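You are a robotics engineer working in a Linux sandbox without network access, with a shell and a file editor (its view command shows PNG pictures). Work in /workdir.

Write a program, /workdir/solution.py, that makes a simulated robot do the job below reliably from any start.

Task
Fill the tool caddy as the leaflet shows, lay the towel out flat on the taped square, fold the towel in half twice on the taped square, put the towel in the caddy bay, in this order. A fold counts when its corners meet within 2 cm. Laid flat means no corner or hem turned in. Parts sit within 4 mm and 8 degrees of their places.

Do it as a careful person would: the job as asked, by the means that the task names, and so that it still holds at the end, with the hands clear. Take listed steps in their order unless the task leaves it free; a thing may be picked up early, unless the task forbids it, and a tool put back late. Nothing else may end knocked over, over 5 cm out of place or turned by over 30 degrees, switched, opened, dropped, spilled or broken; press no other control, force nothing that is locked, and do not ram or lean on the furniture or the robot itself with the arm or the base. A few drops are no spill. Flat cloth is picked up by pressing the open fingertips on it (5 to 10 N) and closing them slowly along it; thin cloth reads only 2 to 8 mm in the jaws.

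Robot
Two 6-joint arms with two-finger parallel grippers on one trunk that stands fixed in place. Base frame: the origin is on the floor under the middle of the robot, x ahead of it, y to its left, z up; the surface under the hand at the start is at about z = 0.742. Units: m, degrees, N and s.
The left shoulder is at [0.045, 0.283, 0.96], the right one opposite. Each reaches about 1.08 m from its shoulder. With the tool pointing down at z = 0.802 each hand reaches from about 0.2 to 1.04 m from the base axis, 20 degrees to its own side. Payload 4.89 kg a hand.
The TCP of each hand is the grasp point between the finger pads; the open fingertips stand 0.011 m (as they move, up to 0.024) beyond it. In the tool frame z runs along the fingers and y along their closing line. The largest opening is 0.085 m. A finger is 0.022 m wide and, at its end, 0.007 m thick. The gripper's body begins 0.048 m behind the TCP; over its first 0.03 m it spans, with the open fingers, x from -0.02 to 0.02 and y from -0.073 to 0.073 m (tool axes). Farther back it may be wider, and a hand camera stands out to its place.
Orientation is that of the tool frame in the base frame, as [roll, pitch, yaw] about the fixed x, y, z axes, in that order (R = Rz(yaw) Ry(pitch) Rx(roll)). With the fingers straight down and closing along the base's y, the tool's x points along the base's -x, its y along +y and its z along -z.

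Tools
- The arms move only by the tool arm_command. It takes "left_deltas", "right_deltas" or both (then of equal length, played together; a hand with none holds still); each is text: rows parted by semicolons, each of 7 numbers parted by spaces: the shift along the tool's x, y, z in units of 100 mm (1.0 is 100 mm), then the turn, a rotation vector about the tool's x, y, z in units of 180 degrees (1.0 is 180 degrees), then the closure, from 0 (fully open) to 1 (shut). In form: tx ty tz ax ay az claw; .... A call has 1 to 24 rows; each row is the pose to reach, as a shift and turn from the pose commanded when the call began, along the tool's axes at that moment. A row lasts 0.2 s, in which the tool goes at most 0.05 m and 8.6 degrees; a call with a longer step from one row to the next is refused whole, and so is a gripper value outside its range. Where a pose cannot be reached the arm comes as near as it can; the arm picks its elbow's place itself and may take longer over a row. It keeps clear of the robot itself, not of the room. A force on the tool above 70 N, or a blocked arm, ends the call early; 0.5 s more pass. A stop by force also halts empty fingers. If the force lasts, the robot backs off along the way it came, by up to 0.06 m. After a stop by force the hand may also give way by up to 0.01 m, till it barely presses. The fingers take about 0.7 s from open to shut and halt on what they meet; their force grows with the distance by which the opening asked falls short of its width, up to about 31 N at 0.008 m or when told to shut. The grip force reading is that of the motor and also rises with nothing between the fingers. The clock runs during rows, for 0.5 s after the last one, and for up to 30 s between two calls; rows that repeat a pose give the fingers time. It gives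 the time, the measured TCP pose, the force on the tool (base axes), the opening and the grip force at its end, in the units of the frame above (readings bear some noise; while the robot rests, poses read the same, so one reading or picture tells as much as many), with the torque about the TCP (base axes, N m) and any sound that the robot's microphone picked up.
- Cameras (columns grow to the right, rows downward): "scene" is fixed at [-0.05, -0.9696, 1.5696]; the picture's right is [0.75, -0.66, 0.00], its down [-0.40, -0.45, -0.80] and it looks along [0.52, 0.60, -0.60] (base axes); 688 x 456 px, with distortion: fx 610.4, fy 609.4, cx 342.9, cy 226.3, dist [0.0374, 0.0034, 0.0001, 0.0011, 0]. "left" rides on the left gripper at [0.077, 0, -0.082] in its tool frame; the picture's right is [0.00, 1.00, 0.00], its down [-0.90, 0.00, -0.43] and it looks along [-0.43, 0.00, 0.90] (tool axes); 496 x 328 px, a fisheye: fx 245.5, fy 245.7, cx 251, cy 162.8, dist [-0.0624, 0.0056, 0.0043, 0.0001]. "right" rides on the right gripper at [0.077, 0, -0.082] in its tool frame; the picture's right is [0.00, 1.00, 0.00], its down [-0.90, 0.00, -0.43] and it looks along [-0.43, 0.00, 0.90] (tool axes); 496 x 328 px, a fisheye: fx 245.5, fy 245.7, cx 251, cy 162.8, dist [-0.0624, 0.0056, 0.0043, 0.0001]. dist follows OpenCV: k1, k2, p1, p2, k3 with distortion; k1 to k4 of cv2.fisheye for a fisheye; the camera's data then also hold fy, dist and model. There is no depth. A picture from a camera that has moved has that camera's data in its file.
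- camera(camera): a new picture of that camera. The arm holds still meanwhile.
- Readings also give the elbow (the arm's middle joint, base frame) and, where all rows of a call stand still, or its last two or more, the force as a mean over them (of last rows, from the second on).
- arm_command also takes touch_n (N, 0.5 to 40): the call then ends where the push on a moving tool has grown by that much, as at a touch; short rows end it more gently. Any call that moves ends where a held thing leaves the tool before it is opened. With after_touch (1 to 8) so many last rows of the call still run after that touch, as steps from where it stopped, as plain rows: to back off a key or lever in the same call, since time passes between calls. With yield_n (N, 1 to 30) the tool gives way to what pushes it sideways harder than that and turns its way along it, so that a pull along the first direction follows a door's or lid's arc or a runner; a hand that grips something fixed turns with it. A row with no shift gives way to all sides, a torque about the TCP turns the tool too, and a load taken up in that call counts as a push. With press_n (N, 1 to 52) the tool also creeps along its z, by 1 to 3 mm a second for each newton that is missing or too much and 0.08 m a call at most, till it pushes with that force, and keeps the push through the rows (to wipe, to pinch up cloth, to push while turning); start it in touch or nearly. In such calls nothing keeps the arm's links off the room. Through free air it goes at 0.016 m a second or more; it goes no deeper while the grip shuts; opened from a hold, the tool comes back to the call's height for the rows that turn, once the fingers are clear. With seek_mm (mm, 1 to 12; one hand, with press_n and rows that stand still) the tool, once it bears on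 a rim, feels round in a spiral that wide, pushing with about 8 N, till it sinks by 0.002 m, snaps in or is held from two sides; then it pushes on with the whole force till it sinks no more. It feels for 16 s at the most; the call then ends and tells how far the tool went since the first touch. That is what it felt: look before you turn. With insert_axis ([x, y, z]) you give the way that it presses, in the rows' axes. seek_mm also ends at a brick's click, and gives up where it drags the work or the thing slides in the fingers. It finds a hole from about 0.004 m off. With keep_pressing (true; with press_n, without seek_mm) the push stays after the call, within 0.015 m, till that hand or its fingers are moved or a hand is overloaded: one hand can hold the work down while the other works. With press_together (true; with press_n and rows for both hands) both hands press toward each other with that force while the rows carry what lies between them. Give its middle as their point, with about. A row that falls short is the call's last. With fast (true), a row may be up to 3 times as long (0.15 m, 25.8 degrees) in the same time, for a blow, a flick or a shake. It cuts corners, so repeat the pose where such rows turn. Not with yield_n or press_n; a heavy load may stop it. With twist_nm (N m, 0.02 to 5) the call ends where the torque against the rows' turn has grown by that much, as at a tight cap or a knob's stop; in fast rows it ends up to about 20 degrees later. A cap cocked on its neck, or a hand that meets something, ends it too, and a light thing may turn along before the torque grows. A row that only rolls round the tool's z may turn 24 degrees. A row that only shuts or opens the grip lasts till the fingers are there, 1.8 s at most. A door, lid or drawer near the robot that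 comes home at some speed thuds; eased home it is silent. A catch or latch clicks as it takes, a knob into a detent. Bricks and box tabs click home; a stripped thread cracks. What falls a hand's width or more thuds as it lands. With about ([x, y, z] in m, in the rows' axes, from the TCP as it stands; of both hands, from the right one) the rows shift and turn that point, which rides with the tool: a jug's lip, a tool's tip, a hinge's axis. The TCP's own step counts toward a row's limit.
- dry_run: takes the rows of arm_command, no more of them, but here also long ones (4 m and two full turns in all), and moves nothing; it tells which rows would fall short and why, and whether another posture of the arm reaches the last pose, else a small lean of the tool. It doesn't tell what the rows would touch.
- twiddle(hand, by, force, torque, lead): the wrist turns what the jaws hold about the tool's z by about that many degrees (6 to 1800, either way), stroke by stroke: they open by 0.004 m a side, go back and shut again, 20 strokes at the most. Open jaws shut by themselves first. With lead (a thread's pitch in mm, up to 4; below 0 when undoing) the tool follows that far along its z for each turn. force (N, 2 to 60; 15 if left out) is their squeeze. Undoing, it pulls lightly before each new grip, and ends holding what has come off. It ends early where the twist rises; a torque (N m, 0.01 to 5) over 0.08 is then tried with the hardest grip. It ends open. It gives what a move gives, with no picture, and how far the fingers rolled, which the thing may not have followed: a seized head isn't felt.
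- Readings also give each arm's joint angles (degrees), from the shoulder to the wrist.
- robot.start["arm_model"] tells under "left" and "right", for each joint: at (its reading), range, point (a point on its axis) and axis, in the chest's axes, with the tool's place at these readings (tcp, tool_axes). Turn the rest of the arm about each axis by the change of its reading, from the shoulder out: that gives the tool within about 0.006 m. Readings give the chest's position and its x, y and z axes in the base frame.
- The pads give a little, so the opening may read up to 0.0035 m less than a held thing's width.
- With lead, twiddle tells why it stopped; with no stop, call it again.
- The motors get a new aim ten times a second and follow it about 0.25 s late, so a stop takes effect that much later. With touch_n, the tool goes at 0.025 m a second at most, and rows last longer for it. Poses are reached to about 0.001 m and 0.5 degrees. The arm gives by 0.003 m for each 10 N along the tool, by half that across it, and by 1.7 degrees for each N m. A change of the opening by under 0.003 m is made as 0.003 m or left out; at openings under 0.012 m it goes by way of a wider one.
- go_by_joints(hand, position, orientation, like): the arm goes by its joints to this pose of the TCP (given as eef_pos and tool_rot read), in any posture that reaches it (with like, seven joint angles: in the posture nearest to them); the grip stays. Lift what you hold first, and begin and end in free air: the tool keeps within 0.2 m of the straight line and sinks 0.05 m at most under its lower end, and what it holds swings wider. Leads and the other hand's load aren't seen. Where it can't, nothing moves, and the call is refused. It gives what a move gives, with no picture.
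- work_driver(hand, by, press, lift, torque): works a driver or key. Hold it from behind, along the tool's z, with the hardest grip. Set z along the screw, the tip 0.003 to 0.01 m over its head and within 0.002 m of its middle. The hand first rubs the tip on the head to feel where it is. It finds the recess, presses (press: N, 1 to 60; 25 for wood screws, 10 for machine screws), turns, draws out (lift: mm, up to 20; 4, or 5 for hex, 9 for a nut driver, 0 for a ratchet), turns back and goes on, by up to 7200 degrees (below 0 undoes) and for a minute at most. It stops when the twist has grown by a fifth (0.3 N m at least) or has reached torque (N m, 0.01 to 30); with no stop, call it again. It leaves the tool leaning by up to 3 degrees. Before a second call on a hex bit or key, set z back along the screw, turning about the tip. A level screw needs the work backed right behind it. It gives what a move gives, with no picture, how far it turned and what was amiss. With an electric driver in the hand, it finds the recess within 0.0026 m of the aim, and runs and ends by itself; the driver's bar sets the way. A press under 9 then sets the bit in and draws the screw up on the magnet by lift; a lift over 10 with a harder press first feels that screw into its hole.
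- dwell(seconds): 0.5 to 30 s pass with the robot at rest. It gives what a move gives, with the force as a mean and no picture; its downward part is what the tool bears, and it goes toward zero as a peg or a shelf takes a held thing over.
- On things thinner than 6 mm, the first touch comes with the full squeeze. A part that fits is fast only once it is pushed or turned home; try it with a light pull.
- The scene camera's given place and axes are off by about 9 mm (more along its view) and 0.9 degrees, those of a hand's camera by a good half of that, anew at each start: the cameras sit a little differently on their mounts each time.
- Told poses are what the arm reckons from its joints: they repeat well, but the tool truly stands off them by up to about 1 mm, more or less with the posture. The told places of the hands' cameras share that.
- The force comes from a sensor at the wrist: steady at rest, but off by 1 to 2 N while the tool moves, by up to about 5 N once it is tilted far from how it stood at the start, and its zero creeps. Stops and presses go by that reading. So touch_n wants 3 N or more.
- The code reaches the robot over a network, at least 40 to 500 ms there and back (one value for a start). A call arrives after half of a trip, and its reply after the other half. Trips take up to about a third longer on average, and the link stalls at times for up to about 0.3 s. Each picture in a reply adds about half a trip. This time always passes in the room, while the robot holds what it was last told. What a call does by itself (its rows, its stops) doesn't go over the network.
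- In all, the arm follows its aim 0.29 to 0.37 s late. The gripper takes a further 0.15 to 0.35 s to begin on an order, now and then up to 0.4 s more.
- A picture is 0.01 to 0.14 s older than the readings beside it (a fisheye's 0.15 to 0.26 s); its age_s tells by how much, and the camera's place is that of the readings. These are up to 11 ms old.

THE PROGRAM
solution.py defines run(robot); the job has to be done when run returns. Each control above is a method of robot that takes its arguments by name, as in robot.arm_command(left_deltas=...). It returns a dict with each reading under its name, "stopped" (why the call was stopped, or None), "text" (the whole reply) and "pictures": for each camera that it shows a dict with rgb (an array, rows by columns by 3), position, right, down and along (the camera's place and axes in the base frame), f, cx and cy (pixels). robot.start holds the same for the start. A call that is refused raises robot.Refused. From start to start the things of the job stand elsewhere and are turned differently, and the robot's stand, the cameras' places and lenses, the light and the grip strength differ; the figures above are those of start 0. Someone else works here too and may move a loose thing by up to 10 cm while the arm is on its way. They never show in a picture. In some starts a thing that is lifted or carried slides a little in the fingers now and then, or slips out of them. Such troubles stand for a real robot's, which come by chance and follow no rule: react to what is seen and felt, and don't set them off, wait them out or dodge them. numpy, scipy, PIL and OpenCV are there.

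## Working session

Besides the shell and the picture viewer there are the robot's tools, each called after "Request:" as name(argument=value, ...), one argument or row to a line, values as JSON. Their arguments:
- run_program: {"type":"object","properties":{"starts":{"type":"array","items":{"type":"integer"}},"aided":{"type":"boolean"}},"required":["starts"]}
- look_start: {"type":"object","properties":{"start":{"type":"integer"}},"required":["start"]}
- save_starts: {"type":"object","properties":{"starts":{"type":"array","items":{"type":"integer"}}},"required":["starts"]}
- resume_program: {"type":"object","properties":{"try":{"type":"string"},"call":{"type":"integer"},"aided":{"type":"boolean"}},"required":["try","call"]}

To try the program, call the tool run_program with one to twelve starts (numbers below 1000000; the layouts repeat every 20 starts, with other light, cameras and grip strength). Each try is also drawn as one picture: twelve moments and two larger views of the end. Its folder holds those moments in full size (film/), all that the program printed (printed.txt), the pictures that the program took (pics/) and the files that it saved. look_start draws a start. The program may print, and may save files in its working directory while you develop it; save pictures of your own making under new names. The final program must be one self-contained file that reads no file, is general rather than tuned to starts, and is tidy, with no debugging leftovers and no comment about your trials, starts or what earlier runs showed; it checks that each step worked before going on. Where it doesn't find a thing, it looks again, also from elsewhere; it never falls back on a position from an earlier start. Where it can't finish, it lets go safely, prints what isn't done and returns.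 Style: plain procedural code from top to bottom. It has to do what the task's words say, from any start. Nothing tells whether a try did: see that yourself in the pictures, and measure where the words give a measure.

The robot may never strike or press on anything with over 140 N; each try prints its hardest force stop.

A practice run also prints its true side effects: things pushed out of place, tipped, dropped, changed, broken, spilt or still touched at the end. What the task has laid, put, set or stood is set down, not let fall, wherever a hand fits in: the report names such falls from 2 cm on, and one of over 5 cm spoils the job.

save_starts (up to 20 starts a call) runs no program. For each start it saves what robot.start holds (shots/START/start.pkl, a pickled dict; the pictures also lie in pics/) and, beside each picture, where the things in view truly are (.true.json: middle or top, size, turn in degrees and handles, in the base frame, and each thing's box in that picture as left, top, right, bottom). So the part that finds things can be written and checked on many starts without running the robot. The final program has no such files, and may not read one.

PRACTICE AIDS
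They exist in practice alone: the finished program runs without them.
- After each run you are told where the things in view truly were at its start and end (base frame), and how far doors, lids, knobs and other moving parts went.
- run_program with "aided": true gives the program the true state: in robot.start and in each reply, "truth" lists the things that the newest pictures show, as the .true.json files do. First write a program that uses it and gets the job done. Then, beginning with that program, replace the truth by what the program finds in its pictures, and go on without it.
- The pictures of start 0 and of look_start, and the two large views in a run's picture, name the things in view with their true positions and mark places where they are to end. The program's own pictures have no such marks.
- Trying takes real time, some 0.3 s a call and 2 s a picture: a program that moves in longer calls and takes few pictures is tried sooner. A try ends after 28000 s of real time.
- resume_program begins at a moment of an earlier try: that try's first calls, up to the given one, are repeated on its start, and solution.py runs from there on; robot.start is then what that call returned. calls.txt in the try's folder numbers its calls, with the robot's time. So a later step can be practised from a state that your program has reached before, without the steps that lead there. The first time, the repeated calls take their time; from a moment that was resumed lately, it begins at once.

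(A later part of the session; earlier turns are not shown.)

```bash
cd /workdir; grep -n "^def \|^class " dev/prog_080.py
```

```text
55:class Unfinished(Exception):
59:class Blocked(Unfinished):
63:class Spoiled(Exception):
69:def unit(v):
73:def heading(yaw):
77:def bearing(v):
81:def nearest(angle, to, period=360):
85:def level(p, z):
89:def placed(place, points):
94:def relative(place, points):
99:def down(yaw, pitch=0.0):
104:def finger_length(gap):
110:def arm_stretch(hand, p, turn):
120:def leaned(hand, p, turn, limit=0.80):
132:def pose(bot, hand):
137:def gap(bot, hand):
141:def leg(hand, start, goal, count):
151:def row_count(path, step):
157:def plan_rows(bot, ways, step, rows):
175:def move(bot, ways, step=0.045, rows=1, hold=0, **options):
198:def travel(bot, ways, **how):
208:def hop(bot, hand, p, turn, opening=None, height=0.90):
221:def project(pic, points):
230:def sample(pic, image, points):
235:def remounted(pic, error):
242:def white_balance(rgb):
250:def ramp(v, low, high):
254:def describe(raw, error, gain, tcp, turn, opening):
283:def look(bot, hand):
290:def look_from(bot, hand, eye, yaw, pitch=0.0, opening=None):
298:def grid(place, size, cell, z):
305:def within(points, middle, size):
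309:def match(pic, pattern, around, span, yaws, z, cell):
334:def circle(radius, z, count=48):
339:def rectangle(size, z, spacing=0.004, corner=0.01):
350:def fit_outline(pic, image, outline, place, reaches):
375:def fit_mount(sightings, place):
398:def caddy_pattern(points):
407:def tray_pattern(points):
413:def find_caddy(pic, known=None):
421:def shows_caddy(pic, caddy):
425:def find_hole(pic, caddy, part):
436:def sight_holes(pic, caddy):
443:def find_tray(pic, known=None):
454:def find_bowl(pic, part, around, span, foot):
470:def is_seated(pic, caddy, part):
480:def search(bot, find, what):
489:def placing_yaw(caddy):
494:def calibrate_right(bot):
516:def locate_part(bot, part):
539:def holds(bot, part):
543:def carry_part(bot, part, way, **how):
551:def let_go_of_part(bot, part):
556:def pick_part(bot, part):
572:def locate_hole(bot, part):
588:def insert_part(bot, part, foot):
613:def square_blade(bot, part):
621:def check_seat(bot, part):
631:def seat_part(bot, part):
645:def return_part(bot, part):
653:def fill_caddy(bot):
666:def follow_caddy(bot):
679:def square_pattern(points):
683:def find_square(pic):
688:def sight_tape(pic, square):
702:def calibrate_left(bot):
721:def towel_outline(pic, region, z, caddy=None):
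740:def fit_sides(outline, yaw=0.0):
754:def resampled(outline):
762:def find_corners(outline):
782:def rate_hem(outline, first, second, favoured):
801:def hem_grips(outline, hem):
812:def can_pinch(hand, grip, caddy):
822:def find_hem(bot, outline):
835:def area(outline):
839:def measure(outline, yaw):
849:def is_oblong(outline):
853:def lies_flat(bot, outline):
864:def curled_corners(bot, outline):
879:def is_folded(outline, folds):
888:def lies_in_bay(bot):
896:def still_there(bot, hand, outline, point):
906:def cloth_share(bot, hand, middle, yaw, size):
913:def sight_corner(bot, hand, expected, inward):
921:def park_right(bot):
931:def view_towel(bot, middle, height):
942:def find_towel(bot, expected, height):
959:def tips(hand, point, yaw, opening=0.0, both=False, splay=0.0):
977:def fingertips(bot, hand):
982:def rise(bot, hands, height):
992:def load(bot, hand):
999:def press_evenly(bot, hands, span):
1017:def pinch_spot(grip, bite):
1023:def hover(bot, grips, bite):
1035:def touch_down(bot, grips, bite, thickness):
1046:def pinch(bot, grips, bite, layers):
1069:def reach_edge(bot, outline, grips, bite):
1076:def take_edge(bot, outline, grips, bite, layers=None):
1081:def carry(bot, ways, **how):
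1088:def edge_grips(ends, facing, insets):
1096:def held_width(bot):
1100:def hold_poses(grips, stations):
1106:def let_go_of_edge(bot, grips, pull):
1112:def pat(bot, grips, edge, out, width, ahead, backs=(0.03, 0.016)):
1121:def set_down(bot):
1137:def draw_out(bot, outline, hem, hands):
1149:def lay_down(bot, grips, facing, width):
1172:def lay_out(bot, outline, hem):
1179:def spread(bot, outline):
1193:def uncurl(bot, outline):
1209:def folding_spot(bot):
1216:def sight_free_hem(bot, middle, out):
1226:def fold_first(bot, outline):
1262:def fold_second(bot, outline):
1294:def put_down_stack(bot, grips, end, out):
1302:def stow(bot, outline):
1327:def next_step(bot, outline):
1341:def put_towel_away(bot):
1359:def start(robot):
1366:def run(robot):
```

```bash
cd /workdir; sed -n 1,66p dev/prog_080.py; sed -n 830,960p dev/prog_080.py
```

```text
"""Fills the tool caddy, lays the towel flat, folds it twice and puts it in the caddy's bay."""
from itertools import permutations
from types import SimpleNamespace

import cv2
import numpy as np
from scipy.ndimage import gaussian_filter1d, map_coordinates, minimum_filter1d
from scipy.optimize import least_squares
from scipy.spatial.transform import Rotation

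JOB = ("filling the caddy", "laying the towel flat", "the first fold", "the second fold", "putting the towel in the bay")

# Lengths are in metres and angles in degrees. The place of a thing on the table is (x, y, yaw).
X, Y, Z = np.eye(3)
HANDS = ("left", "right")
SIDES = {"left": 1, "right": -1}
SHOULDERS = {"left": np.array([0.06, 0.42, 0.96]), "right": np.array([0.06, -0.42, 0.96])}
TABLE = 0.742
OPEN = 0.085
CAMERA = np.array([0.077, 0.0, -0.082])      # in the tool frame
TABLE_COLOUR = np.array([0.51, 0.685, 0.60])  # where white is (1, 1, 1)

# The caddy's frame lies in the middle of its block; the bay is at -x and the holes run along y.
BLOCK_TOP = 0.770
BLOCK_SIZE = (0.074, 0.244)
CADDY_MIDDLE, CADDY_SIZE = -0.115, (0.310, 0.250)
BAY_MIDDLE, BAY_SIZE, BAY_FLOOR = -0.152, (0.228, 0.242), 0.746
# The tray's frame lies in its middle; the parts stand along x.
TRAY_SIZE, TRAY_RIM, TRAY_FLOOR = (0.300, 0.085), 0.7545, 0.746
BOWL_RADIUS = 0.0238                          # inside the rim of the mortar and of the sieve
CARRY_HEIGHT = 0.865                          # of a carried part's foot: over the tallest standing part
SQUARE, TAPE = 0.458, 0.019                   # the taped square's outer side, and the tape's width

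TOWEL = (0.350, 0.290)
CELL = 0.0015                                 # of the maps of the table on which the towel is traced
THICKNESS = {0: 0.0, 1: 0.0013, 2: 0.002, 4: 0.0034}  # of so many layers under a fingertip
PRESS = 7                                     # of the fingertips on cloth, in N
BITE, INSET = 0.033, 0.036                    # how far from its edge and from its corner the towel is pinched
STACK_BITE = 0.060                            # deep enough for the lowest of four layers, too short for it to pleat
DEEPER = 0.005                                # what is added to a bite after it has missed a layer
EMPTY, ONE_LAYER = 0.0007, 0.0033             # the most that shut jaws read with no cloth, and with one layer pinched up
SPINE = 30                                    # the first fold's bearing, which lets both arms reach for both folds

# In the leaflet's order. stand: x on the tray; hole, bore, floor: y, radius and bottom of its hole;
# grip: the TCP's height over its foot; width: what the jaws read; turn: the hand's yaw on the tray;
# colour: of a tall part's shaft (the two bowls have none).
PARTS = [SimpleNamespace(**dict(zip("name colour height stand hole bore floor grip width turn".split(), row))) for row in (
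    ("mortar", None, 0.030, -0.113, 0.0894, 0.0247, 0.760, 0.036, 0.058, 0),
    ("sieve", None, 0.028, -0.040, 0.0218, 0.0228, 0.762, 0.037, 0.050, 0),
    ("pestle", "white", 0.074, 0.018, -0.0304, 0.0108, 0.748, 0.064, 0.014, 0),
    ("brush", "red", 0.102, 0.069, -0.0693, 0.0067, 0.748, 0.064, 0.012, 0),
    ("spatula", "yellow", 0.112, 0.120, -0.1053, 0.0045, 0.748, 0.069, 0.008, 90))]


class Unfinished(Exception):
    """A step could not be done."""


class Blocked(Unfinished):
    """An arm did not get to where it was sent."""


class Spoiled(Exception):
    """The towel is not as the step needs it, and has to be looked at afresh."""


                and all(can_pinch(hand, grip, bot.caddy) for hand, grip in hem.grips.items())):
            return hem
    raise Unfinished("no hem of the towel could be reached")


def area(outline):
    return cv2.contourArea(outline[:, :2].astype(np.float32))


def measure(outline, yaw):
    """The outline's corners, its sides along yaw and across it, and how far its hems and its corners fall short."""
    corners, points = fit_sides(outline, yaw), outline[:, :2].astype(np.float32)
    sides = np.linalg.norm(np.roll(corners, -1, axis=0) - corners, axis=1)
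    figure = corners[:, :2].astype(np.float32)
    return SimpleNamespace(corners=corners, along=sides[::2], across=sides[1::2],
                           dent=max(abs(cv2.pointPolygonTest(figure, tuple(map(float, p)), True)) for p in points[::2]),
                           blunt=max(np.linalg.norm((outline - corner)[:, :2], axis=1).min() for corner in corners))


def is_oblong(outline):
    return area(outline) > 0.85 * np.prod(cv2.minAreaRect(outline[:, :2].astype(np.float32))[1])


def lies_flat(bot, outline):
    """Whether the towel lies on the square at its full size, lengthwise, with straight hems and whole corners."""
    if not is_oblong(outline):
        return False
    shape = measure(outline, 0)
    creases = min(bot.creases, 4)  # each pinch leaves the hems a little shorter and more ragged
    return (area(outline) > (1.015 - 0.005 * creases) * np.prod(TOWEL) and shape.blunt < 0.0075 + 0.002 * creases
            and shape.dent < 0.008 + 0.001 * creases and shape.along.min() > np.mean(TOWEL)
            and within(relative(bot.square, shape.corners), (0, 0), (SQUARE, SQUARE)).all())


def curled_corners(bot, outline):
    """The hands on whose side the flat towel's near corner stands up: seen at a low slant, it juts out beyond its hem."""
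    corners, turn = fit_sides(outline), Rotation.from_euler("y", 20, degrees=True) * down(-90)
    middle, hands = corners.mean(axis=0), []
    hop(bot, "left", middle + (0.10, 0.08, 0.13) - turn.apply(CAMERA), turn, 0.02)
    slant = towel_outline(look(bot, "left"), ((*middle[:2], 0), (0.6, 0.6)), TABLE + 0.002, bot.caddy)
    for hand, (corner, other) in zip(HANDS, () if slant is None else permutations(corners[[3, 0]])):
        own = relative((*corner[:2], nearest(bearing(other - corner) + 90, 0, 180)), slant)
        inward, aside = own[own[:, 0] < 0.03, 0], abs(own[own[:, 0] < 0.03, 1])
        tip, hem = inward[aside < 0.04], inward[abs(aside - 0.08) < 0.03]
        if len(tip) and len(hem) and np.median(hem) - tip.min() > 0.007:
            hands.append(hand)
    return hands


def is_folded(outline, folds):
    """Whether the towel has the size that so many folds give it, with no layer jutting out by 2 cm."""
    if not is_oblong(outline):
        return False
    shape = measure(outline, SPINE)
    excess = np.r_[shape.along - TOWEL[1] / folds, shape.across - TOWEL[0] / 2] - 0.007
    return abs(excess).max() < 0.02 and shape.dent < 0.018


def lies_in_bay(bot):
    """Whether the towel's red checks show in the caddy's bay and nowhere around it."""
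    pic = follow_caddy(bot)
    own = grid((BAY_MIDDLE - 0.03, 0, 0), np.add(BAY_SIZE, (0.06, 0.12)), CELL, BAY_FLOOR + 0.006).reshape(-1, 3)
    red, inside = sample(pic, pic.red * pic.free, placed(bot.caddy, own)), within(own, (BAY_MIDDLE, 0), BAY_SIZE)
    return red[inside].sum() > 10 + 10 * red[~inside].sum()


def still_there(bot, hand, outline, point):
    """Whether a hand's camera sees the towel's edge where the outline has it, around a point."""
    pic = look(bot, hand)
    outward = np.cross(np.roll(outline, -3, axis=0) - np.roll(outline, 3, axis=0), Z) / (6 * CELL)
    near = np.linalg.norm(outline - point, axis=1) < 0.06
    inside, outside = (outline[near] + side * 0.008 * outward[near] for side in (-1, 1))
    free = sample(pic, pic.free, inside) * sample(pic, pic.free, outside) > 0.5
    return np.sum((sample(pic, pic.cloth, inside) > sample(pic, pic.cloth, outside) + 0.4)[free]) > 0.5 * free.sum()


def cloth_share(bot, hand, middle, yaw, size):
    """How much of a patch of the table shows cloth to a hand's camera."""
    pic, patch = look(bot, hand), grid(level(middle, yaw), size, 0.002, TABLE)
    free = sample(pic, pic.free, patch)
    return np.sum(sample(pic, pic.cloth, patch) * free) / (free.sum() + 1)


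def sight_corner(bot, hand, expected, inward):
    """The place of the towel's corner that lies on the table near expected, as a hand's camera sees it; or None."""
    outline = towel_outline(look(bot, hand), ((*expected[:2], 0), (0.5, 0.5)), TABLE + 0.002)
    corners = [corner for corner in ([] if outline is None else find_corners(outline))
               if abs(nearest(corner.inward - inward, 0)) < 25 and np.linalg.norm(corner.tip - expected) < 0.06 and corner.score > 0.3]
    return level(max(corners, key=lambda corner: corner.score).tip, TABLE) if corners else None


def park_right(bot):
    """Draws the right hand back toward the robot, then aside."""
    here, turn = pose(bot, "right")
    rest = np.array([0.40, bot.square[1] - 0.58, 1.02])
    if np.linalg.norm(here - rest) > 0.03:
        high = level(here, max(here[2], 0.92))
        back = np.array([min(here[0], max(0.45, bot.square[0] - 0.05)), here[1], high[2]])
        travel(bot, {"right": [(high, leaned("right", high, turn)), (back, down(45)), (rest, down(45), OPEN)]})


def view_towel(bot, middle, height):
    """The towel's outline as seen from above a point, from higher up where the fingers hide some of it; or None."""
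    park_right(bot)
    for height in (height, height + 0.08):
        pic = look_from(bot, "left", level(middle, TABLE) + height * (Z - 0.09 * X), 0, -12, OPEN)
        outline = towel_outline(pic, ((*middle[:2], 0), (0.7, 0.7)), TABLE + 0.002, bot.caddy)
        if outline is None or sample(pic, cv2.erode(pic.free, np.ones((5, 5))), outline).min() > 0.5:
            break
    return outline


def find_towel(bot, expected, height):
    """The towel's outline as seen from straight above it. Looks where it is expected, then all over the square."""
    spots = placed(bot.square, [(0, 0, 0), (-0.12, -0.12, 0), (0.12, 0.12, 0), (0.12, -0.12, 0), (-0.12, 0.12, 0)])
    for middle, first_height in [(expected, height)] + [(spot, 0.46) for spot in spots]:
        outline = view_towel(bot, middle, first_height)
        for _ in range(3):
            if outline is None:
                break
            seen = (outline.min(axis=0) + outline.max(axis=0)) / 2
            if np.linalg.norm((seen - middle)[:2]) < 0.035:
                return outline
            middle, outline = seen, view_towel(bot, seen, max(height, 1.5 * np.sqrt(area(outline))))
    raise Unfinished("the towel was not found")


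# ---------------------------------------------------------------- handling cloth

def tips(hand, point, yaw, opening=0.0, both=False, splay=0.0):
    """The waypoint that has the fingertips on either side of point, leaned no more than the reach demands.
```

```bash
cd /workdir; sed -n 956,1376p dev/prog_080.py
```

```text
# ---------------------------------------------------------------- handling cloth

def tips(hand, point, yaw, opening=0.0, both=False, splay=0.0):
    """The waypoint that has the fingertips on either side of point, leaned no more than the reach demands.

    With both, the hand leans only in the way that keeps both fingertips at one height.
    With splay, it leans that much toward its camera's side to begin with.
    """
    def stretch(turn):
        return arm_stretch(hand, point - 0.022 * turn.apply(Z), turn)

    axis = heading(yaw + 90) if both else heading(bearing(point - SHOULDERS[hand]) + 90)
    for angle in range(46):
        turn = min((Rotation.from_rotvec(side * angle * axis, degrees=True) * down(yaw, splay) for side in (1, -1)), key=stretch)
        if stretch(turn) < 0.80:
            break
    low = 0.011 * abs(turn.apply(X)[2]) + (opening / 2 + 0.007) * abs(turn.apply(Y)[2])
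    return point - finger_length(opening) * turn.apply(Z) + low * Z, turn, opening


def fingertips(bot, hand):
    tcp, turn = pose(bot, hand)
    return tcp + finger_length(gap(bot, hand)) * turn.apply(Z)


def rise(bot, hands, height):
    """Lifts the hands straight up till their fingertips are that far over the table."""
    ways = {}
    for hand in hands:
        tcp, turn = pose(bot, hand)
        tcp[2] = max(tcp[2], TABLE + height + 0.024)
        ways[hand] = [(tcp, turn)]
    travel(bot, ways, step=0.03)


def load(bot, hand):
    """The force on a hand along its fingers, and the torque about the line between its fingertips' middles."""
    turn = pose(bot, hand)[1]
    force, torque = (turn.inv().apply(bot.reading[hand + name]) for name in ("_ft_force", "_torque"))
    return np.array([force[2], torque[0] + 0.022 * force[1]])


def press_evenly(bot, hands, span):
    """Presses the open fingertips down, rolling each hand until both of them bear."""
    idle = {hand: load(bot, hand) for hand in hands}
    rolls = dict.fromkeys(hands, 0.0)
    for _ in range(7):
        move(bot, {hand: [(None, pose(bot, hand)[1] * Rotation.from_euler("x", rolls[hand], degrees=True))]
                   for hand in hands}, hold=2, press_n=PRESS)
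        for hand in hands:
            force, torque = load(bot, hand) - idle[hand]
            uneven = np.clip(torque / (max(-force, 4.0) * span / 2), -1, 1)
            if abs(uneven) < 0.5:
                rolls[hand] = 0.0
            else:
                rolls[hand] = np.clip(2 * rolls[hand], -1.6, 1.6) if uneven * rolls[hand] > 0 else 0.4 * uneven
        if not any(rolls.values()):
            return


def pinch_spot(grip, bite):
    """The point between the open fingertips for pinching an edge, and their opening."""
    opening = bite + 0.016
    return grip.point - (bite - opening / 2) * heading(grip.out), opening


def hover(bot, grips, bite):
    """Brings the open fingers over the edge points to be pinched."""
    rise(bot, grips, 0.10)
    ways = {}
    for hand, grip in grips.items():
        point, opening = pinch_spot(grip, bite)
        above = tips(hand, level(point, 0.90 if hand == "right" else 0.85), grip.yaw, opening, False, grip.splay)
        halfway = (pose(bot, hand)[0] + above[0]) / 2, down(nearest(grip.yaw, -90 * SIDES[hand]) / 2 + 20 * (hand == "right"))
        ways[hand] = [halfway, above, tips(hand, point + 0.05 * Z, grip.yaw, opening, True, grip.splay)]
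    travel(bot, ways, hold=2)


def touch_down(bot, grips, bite, thickness):
    """Lowers the hovering fingers to either side of an edge, rolled so that the inner one is thickness higher."""
    ways = {}
    for hand, grip in grips.items():
        point, opening = pinch_spot(grip, bite)
        roll = Rotation.from_rotvec(thickness / (opening + 0.007) * heading(grip.out + 90))
        way = [tips(hand, point + z * Z, grip.yaw, opening, True, grip.splay) for z in (0.03, 0.012, 0.005, 0.003)]
        ways[hand] = [(p, roll * turn) for p, turn, _ in way]
    move(bot, ways, hold=3)


def pinch(bot, grips, bite, layers):
    """Presses the hovering fingers down and closes them, the inner one standing so many layers higher (None: unknown).

    The inner finger keeps its place, and the hand rolls so that the outer one stays down.
    """
    opening, press = bite + 0.016, 9 if layers == 4 else PRESS
    touch_down(bot, grips, bite, THICKNESS[1 if layers is None else layers])
    if layers is None:
        press_evenly(bot, grips, opening + 0.007)
    else:
        move(bot, {hand: [()] for hand in grips}, rows=5, press_n=press)
    widths, ways = np.linspace(opening, 0.02, int((opening - 0.02) / 0.0033) + 1), {hand: [] for hand in grips}
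    for hand, grip in grips.items():
        tcp, turn = pose(bot, hand)
        for reached, asked in zip([*widths, 0.008], [*widths[1:], 0.0, 0.0]):
            roll = 0.85 * turn.apply(Y)[2] * (1 - (opening + 0.007) / (max(reached, 0.02) + 0.007))
            ways[hand].append((tcp - (opening - reached) / 2 * heading(grip.out), turn * Rotation.from_rotvec(roll * X), asked))
    move(bot, ways, hold=3, press_n=press)
    bot.reading = bot.robot.dwell(seconds=1.0)
    if min(gap(bot, hand) for hand in grips) < EMPTY:
        raise Spoiled("the fingers closed without the towel")


def reach_edge(bot, outline, grips, bite):
    """Brings the fingers over the towel's edge and makes sure that it has not been moved meanwhile."""
    hover(bot, grips, bite)
    if not all(still_there(bot, hand, outline, grip.point) for hand, grip in grips.items()):
        raise Spoiled("the towel is not where it was seen")


def take_edge(bot, outline, grips, bite, layers=None):
    reach_edge(bot, outline, grips, bite)
    pinch(bot, grips, bite, layers)


def carry(bot, ways, **how):
    """A move with the towel in the hands, which has to keep it there."""
    move(bot, ways, **how)
    if bot.reading["stopped"] and "touch_n" not in how or min(gap(bot, hand) for hand in ways) < EMPTY:
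        raise Spoiled("the towel slipped from the fingers")


def edge_grips(ends, facing, insets):
    """Grips for both hands on the edge between ends; facing is 1 where it faces away from the robot, else -1."""
    line = bearing(ends["left"] - ends["right"])
    return {hand: SimpleNamespace(point=level(ends[hand] - side * insets[hand] * heading(line), TABLE), splay=0,
                                  out=line - 90 * facing, side=side * facing, yaw=line - 90 - 90 * side)
            for hand, side in SIDES.items()}


def held_width(bot):
    return np.linalg.norm(fingertips(bot, "left") - fingertips(bot, "right"))


def hold_poses(grips, stations):
    """Waypoints for the hands that hold one edge. A station is (its middle, the bearing of its outside, their distance)."""
    return {hand: [tips(hand, middle + grip.side * width / 2 * heading(out + 90), grip.yaw + out - grip.out, splay=grip.splay)
                   for middle, out, width in stations] for hand, grip in grips.items()}


def let_go_of_edge(bot, grips, pull):
    """Opens the hands with a last pull, so that the pinched edge springs open and sinks down without a pleat."""
    move(bot, {hand: [(pose(bot, hand)[0] + pull, None, 0.05)] for hand in grips}, hold=3)
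    rise(bot, grips, 0.07)


def pat(bot, grips, edge, out, width, ahead, backs=(0.03, 0.016)):
    """Pats the ridge that a pinch has left flat with the closed fingers, toward the edge, whose middle is given."""
    for back in backs:
        move(bot, hold_poses(grips, [(edge - back * ahead + 0.05 * Z, out, width)]), step=0.025, hold=3)
        move(bot, hold_poses(grips, [(edge + (0.003 - back) * ahead + 0.010 * Z, out, width)]), step=0.01, hold=2)
        move(bot, {hand: [(pose(bot, hand)[0] + 0.003 * ahead,)] for hand in grips}, rows=3, hold=3, press_n=PRESS)
        rise(bot, grips, 0.05)


def set_down(bot):
    """Lays what the hands still hold of the towel down on the square, trailing it, and lifts them clear."""
    hands = [hand for hand in HANDS if bot.opening[hand] == 0]
    if any(gap(bot, hand) > 0.0005 for hand in hands):
        held = np.mean([fingertips(bot, hand) for hand in hands], axis=0)
        way = [level(held, TABLE + 0.025)]
        if held[2] > TABLE + 0.09:
            way = placed(bot.square, [(-0.12, 0, held[2]), (0.10, 0, TABLE + 0.025)])
        move(bot, {hand: [(pose(bot, hand)[0] + point - held,) for point in way] for hand in hands}, step=0.03)
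        move(bot, {hand: [(None, None, 0.05)] for hand in hands}, hold=3)
    rise(bot, HANDS, 0.10)


# ---------------------------------------------------------------- the towel's steps
# Each returns where the towel should lie afterwards, and from how high it is to be looked at.

def draw_out(bot, outline, hem, hands):
    """Drags ends of a hem outward under a fingertip each, from beneath the fold that lies on them."""
    reach_edge(bot, outline, hem.grips, 0.009)
    grips = {hand: hem.grips[hand] for hand in hands}
    touch_down(bot, grips, 0.009, 0.0)
    move(bot, {hand: [()] for hand in grips}, rows=4, press_n=4)
    move(bot, {hand: [(pose(bot, hand)[0] + 0.045 * heading(grip.out),)] for hand, grip in grips.items()},
         step=0.005, press_n=4)
    rise(bot, HANDS, 0.07)
    return outline.mean(axis=0) + 0.02 * X, 0.38


def lay_down(bot, grips, facing, width):
    """Hangs the towel from the hem that both hands hold, pulls that taut and lays the towel on the square.

    It comes down in one shallow sweep, so that the free hem trails behind and cannot turn under.
    """
    middle, ahead = placed(bot.square, [np.clip(0.56 - bot.square[0], -0.015, 0.022), 0.03, TABLE]), facing * X

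    def stations(width, *steps):
        points = np.array([middle + forward * ahead + height * Z for forward, height in steps])
        points[:, 0] = points[:, 0].clip(0.27, 0.87)
        return hold_poses(grips, [(point, 90 - 90 * facing, width) for point in points])

    bot.folds, bot.creases, bot.favoured = 0, bot.creases + 1, -facing
    carry(bot, stations(width - 0.025, (-0.235, 0.36)), step=0.04, hold=1)
    carry(bot, stations(TOWEL[0] - 2 * INSET, (-0.235, 0.36)), step=0.002, touch_n=3)
    width = held_width(bot) - 0.005
    carry(bot, stations(width, (-0.235, 0.335)), step=0.015, hold=1)
    carry(bot, stations(width, (-0.13, 0.31), (-0.03, 0.23), (0.03, 0.16), (0.055, 0.14)), step=0.14, hold=3, fast=True)
    carry(bot, stations(width, (0.118, 0.06), (0.133, 0.025)), step=0.025)
    let_go_of_edge(bot, grips, 0.025 * ahead)
    return middle, 0.48


def lay_out(bot, outline, hem):
    """Takes the towel by a hem and lays it out. A small bite takes only the top layer of a towel that is folded."""
    take_edge(bot, outline, hem.grips, 0.022 if bot.folds else BITE)
    carry(bot, {hand: [(pose(bot, hand)[0] + 0.06 * Z,)] for hand in HANDS}, step=0.03)
    return lay_down(bot, hem.grips, hem.facing, hem.length - 2 * INSET)


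def spread(bot, outline):
    """One step toward a flat towel: frees the ends of a heap's best hem if they look covered, or else lays it out."""
    hem = find_hem(bot, outline)
    covered = [hand for hand in HANDS if hem.ends[hand].score < 0.59]
    try:
        if covered and not bot.creases and not bot.drawn_out:
            bot.drawn_out = True
            return draw_out(bot, outline, hem, covered)
        return lay_out(bot, outline, hem)
    except Blocked:
        bot.blocked.append(hem.points)
        raise


def uncurl(bot, outline):
    """Bends near corners that stand up back down: pinches up a ridge just behind each of them, and pats that flat."""
    corners, inset = fit_sides(outline), 0.02
    grips = edge_grips({"left": corners[3], "right": corners[0]}, -1, dict.fromkeys(HANDS, inset))
    out, grips = grips["left"].out, {hand: grips[hand] for hand in bot.curled}
    reach_edge(bot, outline, grips, 0.02)
    for grip in grips.values():
        grip.point = grip.point - 0.021 * heading(out)
    bot.curled, bot.creases = [], bot.creases + 1
    pinch(bot, grips, 0.02, 0)
    move(bot, {hand: [(pose(bot, hand)[0] + 0.02 * Z,)] for hand in grips}, step=0.01, hold=1)
    let_go_of_edge(bot, grips, 0.022 * heading(out))
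    pat(bot, grips, (corners[0] + corners[3]) / 2, out, TOWEL[1] - 2 * inset, heading(out), (0.02,))
    return corners.mean(axis=0), 0.48


def folding_spot(bot):
    """Where the once folded towel is to lie: on the square, in easy reach and clear of the caddy."""
    x, y = bot.square[:2]
    rim = placed(bot.caddy, rectangle(CADDY_SIZE, 0.0)[0] + CADDY_MIDDLE * X)[:, 1].max()
    return np.array([np.clip(0.58, x - 0.025, x + 0.035), np.clip(rim + 0.21, y - 0.035, y + 0.035), TABLE])


def sight_free_hem(bot, middle, out):
    """The middle of the hem that lies ahead of the hands, its outside's bearing, and the hands that saw no corner on it."""
    half = {hand: side * TOWEL[1] / 2 * heading(out + 90) for hand, side in SIDES.items()}
    ends = {hand: sight_corner(bot, hand, middle + half[hand], out - 135 * side) for hand, side in SIDES.items()}
    missed = [hand for hand in HANDS if ends[hand] is None]
    if missed:
        return next((ends[hand] - half[hand] for hand in HANDS if hand not in missed), middle), out, missed
    return (ends["left"] + ends["right"]) / 2, bearing(ends["left"] - ends["right"]) - 90, missed


def fold_first(bot, outline):
    """Lifts the flat towel by its far hem, lays its lower half down backward and brings the hem onto the free one.

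    If a free corner has tucked under, it lays the towel out again, to have that corner uncurled.
    """
    corners = fit_sides(outline)
    grips = edge_grips({"left": corners[2], "right": corners[1]}, 1, dict.fromkeys(HANDS, 0.038))
    take_edge(bot, outline, grips, 0.030, 1)
    width, held = held_width(bot) + 0.002, level((fingertips(bot, "left") + fingertips(bot, "right")) / 2, TABLE)
    first, out = grips["left"].out, SPINE - 90
    spot = folding_spot(bot) + 0.075 * heading(out) + 0.01 * heading(SPINE)

    def stations(point, out, *steps):
        return [(point + ahead * heading(out) + height * Z, out, width) for ahead, height in steps]

    way = (stations(held, first, (-0.01, 0.07), (-0.115, 0.275)) + stations(spot, (first + out) / 2, (0, 0.375))
           + stations(spot, out, (0.07, 0.375)))
    carry(bot, hold_poses(grips, way), step=0.035, hold=3)
    carry(bot, hold_poses(grips, stations(spot, out, (0.07, 0.335))), step=0.02, hold=1)
    carry(bot, hold_poses(grips, stations(spot, out, (-0.045, 0.285), (-0.125, 0.245), (-0.24, 0.14))), step=0.025, hold=3)
    hem, out, missed = sight_free_hem(bot, spot, out)
    carry(bot, hold_poses(grips, stations(hem, out, (-0.15, 0.12))), step=0.02, hold=3)
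    hem, out, missed_again = sight_free_hem(bot, hem, out)
    if bot.creases < 4 and set(missed) & set(missed_again):
        bot.curled = [hand for hand in missed if hand in missed_again]
        way = stations(hem, out, (-0.07, 0.375)) + stations(spot, out / 2, (-0.1, 0.375))
        carry(bot, hold_poses(grips, way), step=0.035)
        return lay_down(bot, grips, 1, width)
    hem = hem + 0.004 * heading(out + 90)
    carry(bot, hold_poses(grips, stations(hem, out + 2.5, (-0.105, 0.087), (-0.078, 0.05), (-0.043, 0.025))), step=0.015)
    let_go_of_edge(bot, grips, 0.025 * heading(out))
    bot.folds = 1
    pat(bot, grips, hem, out, TOWEL[1] - 0.05, heading(out))
    return hem - TOWEL[0] / 4 * heading(out), 0.35


def fold_second(bot, outline):
    """Turns the near end of the once folded towel over onto its far end. If a layer stays behind, it puts the other back."""
    corners, bite = fit_sides(outline, SPINE), BITE + DEEPER * bot.misses
    grips = edge_grips({"left": corners[3], "right": corners[0]}, -1, {"left": 0.030, "right": 0.046})
    # The left hand leans away from the right one, as far as the trunk leaves room.
    grips["left"].splay = np.interp(np.linalg.norm((grips["left"].point - SHOULDERS["left"])[:2]), (0.325, 0.36), (12, 20))
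    take_edge(bot, outline, grips, bite, 2)
    ahead, width = unit(corners[1] - corners[0]), held_width(bot)
    across, out = np.cross(Z, ahead), bearing(-ahead)
    held = level((fingertips(bot, "left") + fingertips(bot, "right")) / 2, TABLE)
    # The thicker the pinch, the more of the towel's length has gone into its creases.
    radius = np.linalg.norm(corners[1] - corners[0]) / 2 - BITE - 0.019 + gap(bot, "right")
    fold = (corners[0] + corners[1]) / 2 + ((held - corners[0]) @ across + 0.003) * across
    arc = [(fold - radius * np.cos(a) * ahead + max(0.9 * radius * np.sin(a), 0.016) * Z, out, width)
           for a in np.radians(np.arange(20, 181, 20))]
    carry(bot, hold_poses(grips, arc[:2]), step=0.02, hold=3)
    left_behind = cloth_share(bot, "right", corners[0] + 0.012 * ahead + 0.042 * across, out, (0.010, 0.03))
    if bot.misses < 2 and (left_behind > 0.25 or gap(bot, "left") < ONE_LAYER):
        carry(bot, hold_poses(grips, [arc[0], (held + 0.025 * Z, out, width)]), step=0.015, hold=2)
        let_go_of_edge(bot, grips, -0.02 * ahead)
        pat(bot, grips, corners[0] + TOWEL[0] / 4 * across, out, 0.125, -ahead)
        bot.misses += 1
        return corners.mean(axis=0), 0.35
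    carry(bot, hold_poses(grips, arc[2:]), step=0.02, hold=1)
    move(bot, {hand: [(None, None, 0.04)] for hand in HANDS}, hold=3)
    move(bot, {hand: [(pose(bot, hand)[0] + 0.04 * ahead,)] for hand in HANDS}, step=0.01)
    rise(bot, HANDS, 0.06)
    bot.folds, bot.misses = 2, 0
    pat(bot, grips, corners[1] + 0.08 * across, out, 0.12, ahead)
    return corners.mean(axis=0) + TOWEL[1] / 4 * ahead, 0.30


def put_down_stack(bot, grips, end, out):
    """Lowers the held edge of the folded towel to the point end, lets go and pats it flat up to its corners."""
    carry(bot, hold_poses(grips, [(end + 0.025 * Z, out, 0)]), step=0.015, hold=2)
    let_go_of_edge(bot, grips, 0.02 * heading(out))
    edge = end + (STACK_BITE + 0.01) * heading(out) - 0.055 * heading(out + 90)
    pat(bot, grips, edge, out, 0, heading(out), (0.016, 0.03))


def stow(bot, outline):
    """Lifts the folded towel by its four hems and lays it into the bay. If one stays behind, it puts the others back."""
    follow_caddy(bot)
    corners, inset, bite = fit_sides(outline, SPINE), 0.075, min(STACK_BITE + DEEPER * bot.misses, OPEN - 0.016)
    first, out = bearing(corners[2] - corners[1]) - 90, nearest(bot.caddy[2], 0, 90)
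    point = corners[1] + inset * heading(first + 90)
    grips = {"left": SimpleNamespace(point=point, out=first, yaw=first - 90, side=0, splay=0)}
    take_edge(bot, outline, grips, bite, 4)
    tip, back, ahead, hang = fingertips(bot, "left"), -heading(first), heading(out), TOWEL[1] / 2 - bite
    way = tip + 0.04 * Z + 0.01 * back, tip + 0.07 * Z + 0.035 * back
    carry(bot, hold_poses(grips, [(point, first, 0) for point in way]), step=0.02, hold=3)
    if cloth_share(bot, "left", corners[1] + 0.035 * back + 0.017 * heading(first + 90), first, (0.016, 0.016)) > 0.55:
        put_down_stack(bot, grips, level(tip, TABLE), first)
        bot.misses += 1
        return corners.mean(axis=0), 0.30
    bay = placed(bot.caddy, [BAY_MIDDLE, 0, BAY_FLOOR]) - (TOWEL[0] / 4 - inset) * heading(out + 90)
    foot, lifted = bay - TOWEL[1] / 4 * ahead, tip + hang * (Z + 0.6 * back)
    way = (lifted, first, 0), (lifted + 0.07 * Z, first, 0), (foot + (hang + 0.07) * Z, out, 0)
    carry(bot, hold_poses(grips, way), step=0.025, hold=3)
    way = foot + (hang + 0.01) * Z, foot + hang * (0.55 * ahead + 0.75 * Z)
    carry(bot, hold_poses(grips, [(point, out, 0) for point in way]), step=0.015)
    put_down_stack(bot, grips, foot + hang * ahead, out)
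    return None if lies_in_bay(bot) else (bot.square, 0.46)


def next_step(bot, outline):
    """The step that the towel is ready for."""
    if bot.folds == 2 and is_folded(outline, 2):
        return stow, 4
    if bot.folds >= 1 and is_folded(outline, 1):
        return fold_second, 3
    if not lies_flat(bot, outline):
        bot.curled = None
        return spread, 1
    if bot.curled is None:
        bot.curled = curled_corners(bot, outline)
    return (uncurl, 1) if bot.curled else (fold_first, 2)


def put_towel_away(bot):
    """Takes the towel through its steps. A look after each one decides whether to go on or to go back."""
    calibrate_left(bot)
    view = placed(bot.square, [-0.07, -0.06, TABLE]), 0.35
    for _ in range(14):
        outline = find_towel(bot, *view)
        step, bot.done = next_step(bot, outline)
        try:
            view = step(bot, outline)
        except (Spoiled, Blocked) as trouble:
            print("Looking at the towel again: %s." % trouble)
            set_down(bot)
            view = bot.square, 0.46
        if view is None:
            return
    raise Unfinished("the towel would not come right")


def start(robot):
    """What is known so far."""
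    return SimpleNamespace(robot=robot, reading=robot.start, gain={}, opening=dict.fromkeys(HANDS, OPEN),
                           mount={hand: np.zeros(6) for hand in HANDS}, done=0,
                           drawn_out=False, creases=0, curled=None, favoured=1, blocked=[], folds=0, misses=0)


def run(robot):
    bot = start(robot)
    try:
        fill_caddy(bot)
        bot.done = 1
        put_towel_away(bot)
        print("The caddy is filled, and the towel lies in its bay, folded twice.")
    except (Unfinished, robot.Refused) as trouble:
        print("Stopped because %s. Not done: %s." % (trouble, "; ".join(JOB[bot.done:])))
        if any(bot.opening[hand] == 0 for hand in HANDS) and bot.done:
            set_down(bot)
```

Request:
resume_program(
  try="071_start430",
  call=116,
  aided=true,
)

```text
start 430: the program ran to its end; ended at 253 s after 30 calls; force stops 0; side effects: none; picture: runs/092_start430/film.png
truly, at the start (base frame, m): tool caddy middle [0.629, -0.278, 0.756], turned -94.0 degrees; agate mortar middle [0.527, -0.475, 0.761], turned -90.0 degrees; brass sieve middle [0.6, -0.475, 0.76], turned -90.0 degrees; agate pestle middle [0.658, -0.475, 0.783], turned -90.0 degrees; powder brush middle [0.709, -0.475, 0.797], turned -90.0 degrees; micro spatula middle [0.76, -0.475, 0.802], turned -90.0 degrees; towel middle [0.677, 0.07, 0.758], its own corners [[0.62, 0.022, 0.743], [0.6, 0.106, 0.754], [0.714, 0.229, 0.743], [0.776, -0.017, 0.743]], 36% lying open; taped square top [0.7, 0.11, 0.742], turned -90.0 degrees; caddy bay top [0.593, -0.275, 0.746], turned -94.0 degrees; white drying tray middle [0.64, -0.475, 0.754], turned -90.0 degrees; grinding kit leaflet middle [0.972, -0.339, 0.875], turned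 -87.0 degrees
truly, at the end (base frame, m): tool caddy middle [0.629, -0.278, 0.756], turned -94.0 degrees; agate mortar middle [0.527, -0.475, 0.761], turned -90.0 degrees; brass sieve middle [0.6, -0.475, 0.76], turned -90.0 degrees; agate pestle middle [0.658, -0.475, 0.783], turned -90.0 degrees; powder brush middle [0.709, -0.475, 0.797], turned -90.0 degrees; micro spatula middle [0.76, -0.475, 0.802], turned -90.0 degrees; towel middle [0.56, -0.274, 0.751], its own corners [[0.635, -0.35, 0.761], [0.618, -0.34, 0.747], [0.64, -0.352, 0.747], [0.64, -0.35, 0.758]], 26% lying open; taped square top [0.7, 0.11, 0.742], turned -90.0 degrees; caddy bay top [0.593, -0.275, 0.746], turned -94.0 degrees; white drying tray middle [0.64, -0.475, 0.754], turned -90.0 degrees; grinding kit leaflet middle [0.972, -0.339, 0.875], turned -87.0 degrees
pinch  c1[386,200,-3] [4,5,8] [-13,0,47] [-21,-6,52] S56 g92 top53
let go c1[58,-61,1] [24,-10,0] [24,-9,10] [20,-10,12] S27 g500 top40
slid   c1[25,-61,1] [24,-10,0] [23,-8,12] [20,-9,13] S26 g852 top28
pat    c1[30,-63,1] [23,-10,0] [23,-8,11] [18,-9,14] S26 g0 top27
```

```bash
cd /workdir; cp prog.py dev/prog_sled.py; cp dev/prog_080.py prog.py; for f in dev/prog_050.py dev/prog_071.py; do echo == $f; awk '/^def stow/,/^def next_step/' $f | head -40; done; ls -t dev/*.py | head -20; grep -n "def .*stow\|def .*_test" dev/job*.py
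```

```text
== dev/prog_050.py
def stow(bot, outline):
    """Lifts the folded towel by its four hems and lays it into the bay."""
    corners = fit_sides(outline, SPINE)
    first, out = bearing(corners[2] - corners[1]) - 90, nearest(bot.caddy[2], 0, 90)
    grips = {"left": SimpleNamespace(point=corners[1] + STACK_INSET * heading(first + 90), out=first, side=0, splay=0, yaw=first - 90)}
    take_edge(bot, outline, grips, STACK_BITE, 4)
    tip, back, ahead, hang = fingertips(bot, "left"), -heading(first), heading(out), TOWEL[1] / 2 - STACK_BITE
    carry(bot, hold_poses(grips, [(tip + 0.04 * Z + 0.01 * back, first, 0), (tip + 0.07 * Z + 0.035 * back, first, 0)]), step=0.02, hold=3)
    layer_left_behind(bot, grips["left"])
    bay = placed(bot.caddy, [BAY_MIDDLE, 0, BAY_FLOOR]) - (TOWEL[0] / 4 - STACK_INSET) * heading(out + 90)
    foot, end = bay - TOWEL[1] / 4 * ahead, bay + (TOWEL[1] / 4 - STACK_BITE) * ahead
    carry(bot, hold_poses(grips, [(tip + hang * (Z + 0.6 * back), first, 0), (tip + hang * (Z + 0.6 * back) + 0.07 * Z, first, 0),
                                  (foot + (hang + 0.07) * Z, out, 0)]), step=0.025, hold=3)
    way = foot + (hang + 0.01) * Z, foot + hang * (0.55 * ahead + 0.75 * Z), end + 0.025 * Z
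    carry(bot, hold_poses(grips, [(point, out, 0) for point in way]), step=0.015, hold=2)
    let_go_of_edge(bot, grips, 0.02 * ahead)
    pat(bot, grips, end + (STACK_BITE + 0.01) * ahead - (STACK_INSET - 0.02) * heading(out + 90), out, 0, ahead, (0.045, 0.03, 0.016))


def start(robot):
    return SimpleNamespace(robot=robot, reading=robot.start, gain={}, opening={hand: OPEN for hand in HANDS},
                           mount={hand: np.zeros(6) for hand in HANDS})


def run(robot):
    bot = start(robot)
    hop(bot, "left", np.array([0.45, 0.45, 1.05]), down(0))
    fill_caddy(bot)
== dev/prog_071.py
def stow(bot, outline):
    """Lifts the folded towel by its four hems and lays it into the bay. If one stays behind, it puts the others back."""
    follow_caddy(bot)
    corners, inset, bite = fit_sides(outline, SPINE), 0.075, min(STACK_BITE + DEEPER * bot.misses, OPEN - 0.016)
    first, out = bearing(corners[2] - corners[1]) - 90, nearest(bot.caddy[2], 0, 90)
    point = corners[1] + inset * heading(first + 90)
    grips = {"left": SimpleNamespace(point=point, out=first, yaw=first - 90, side=0, splay=0)}
    take_edge(bot, outline, grips, bite, 4)
    tip, back, ahead, hang = fingertips(bot, "left"), -heading(first), heading(out), TOWEL[1] / 2 - bite
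    way = tip + 0.04 * Z + 0.01 * back, tip + 0.07 * Z + 0.035 * back
    carry(bot, hold_poses(grips, [(point, first, 0) for point in way]), step=0.02, hold=3)
    if cloth_share(bot, "left", corners[1] + 0.035 * back + 0.017 * heading(first + 90), first, (0.016, 0.016)) > 0.55:
        put_down_stack(bot, grips, level(tip, TABLE), first)
        bot.misses += 1
        return corners.mean(axis=0), 0.30
    bay = placed(bot.caddy, [BAY_MIDDLE, 0, BAY_FLOOR]) - (TOWEL[0] / 4 - inset) * heading(out + 90)
    foot, lifted = bay - TOWEL[1] / 4 * ahead, tip + hang * (Z + 0.6 * back)
    way = (lifted, first, 0), (lifted + 0.07 * Z, first, 0), (foot + (hang + 0.07) * Z, out, 0)
    carry(bot, hold_poses(grips, way), step=0.025, hold=3)
    way = foot + (hang + 0.01) * Z, foot + hang * (0.55 * ahead + 0.75 * Z)
    carry(bot, hold_poses(grips, [(point, out, 0) for point in way]), step=0.015)
    put_down_stack(bot, grips, foot + hang * ahead, out)
    return None if lies_in_bay(bot) else (bot.square, 0.46)


def next_step(bot, outline):
dev/prog_sled.py
dev/job8.py
dev/prog_088.py
dev/job5.py
dev/e2.py
dev/o41.py
dev/job7.py
dev/o40.py
dev/prog_080.py
dev/e1.py
dev/o39.py
dev/o38.py
dev/o37.py
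dev/job6.py
dev/prog_nearfold.py
dev/prog_071.py
dev/o36.py
dev/o35.py
dev/o34.py
dev/o33.py
dev/job6.py:25:def lift_test(bot,outline,bite=0.056,inset=0.075,**kw):
dev/job6.py:50:def release_test(bot,opening=0.05,pull=0.02,height=0.025,backs=(0.045,0.03,0.016),lateral=0.055,two=False):
dev/job6.py:61:def lay_test(bot,mode):
dev/job6.py:89:def put_back_test(bot):
dev/job6.py:110:def uncurl_test(bot,inset,bite,side=False,n=2):
dev/job6.py:123:def near_fold_test(bot,more=True):
dev/job6.py:161:def loop_test(bot,view,stop):
dev/job7.py:10:def gather_test(bot,o,a,b,turn=0,opening=0.085,press=12,lift=0.09,unpress=10,final=None):
dev/job8.py:3:def closed_stow(bot,o,bite=0.033,inset=0.0875,lay=True,pats=(),scene=False):
dev/job8.py:25:def slide_test(bot,o,over=0.036,press=5,behind=0.062,step=0.008,x=0.55):
dev/job8.py:38:def clamp_test(bot,brink,out,inset=0.0875,lean=80,clear=0.008):
dev/job8.py:45:def lay_test2(bot,p,out,lean=80,depth=0.028,final=45,height=0.018,opening=0.03):
dev/job8.py:63:def sled_test(bot,o,bite=0.030,high=0.055,margin=0.05,shots=True):
dev/job8.py:119:def pinned_test(bot,o,bite=0.026,back=0.027):
dev/job8.py:145:def edge_test(bot,o,over=0.047):
dev/job8.py:149:def hems_test(bot,o,over=0.048,inset=0.05,lean=85,clear=0.005):
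dev/job8.py:168:def back_test(bot,o):
```

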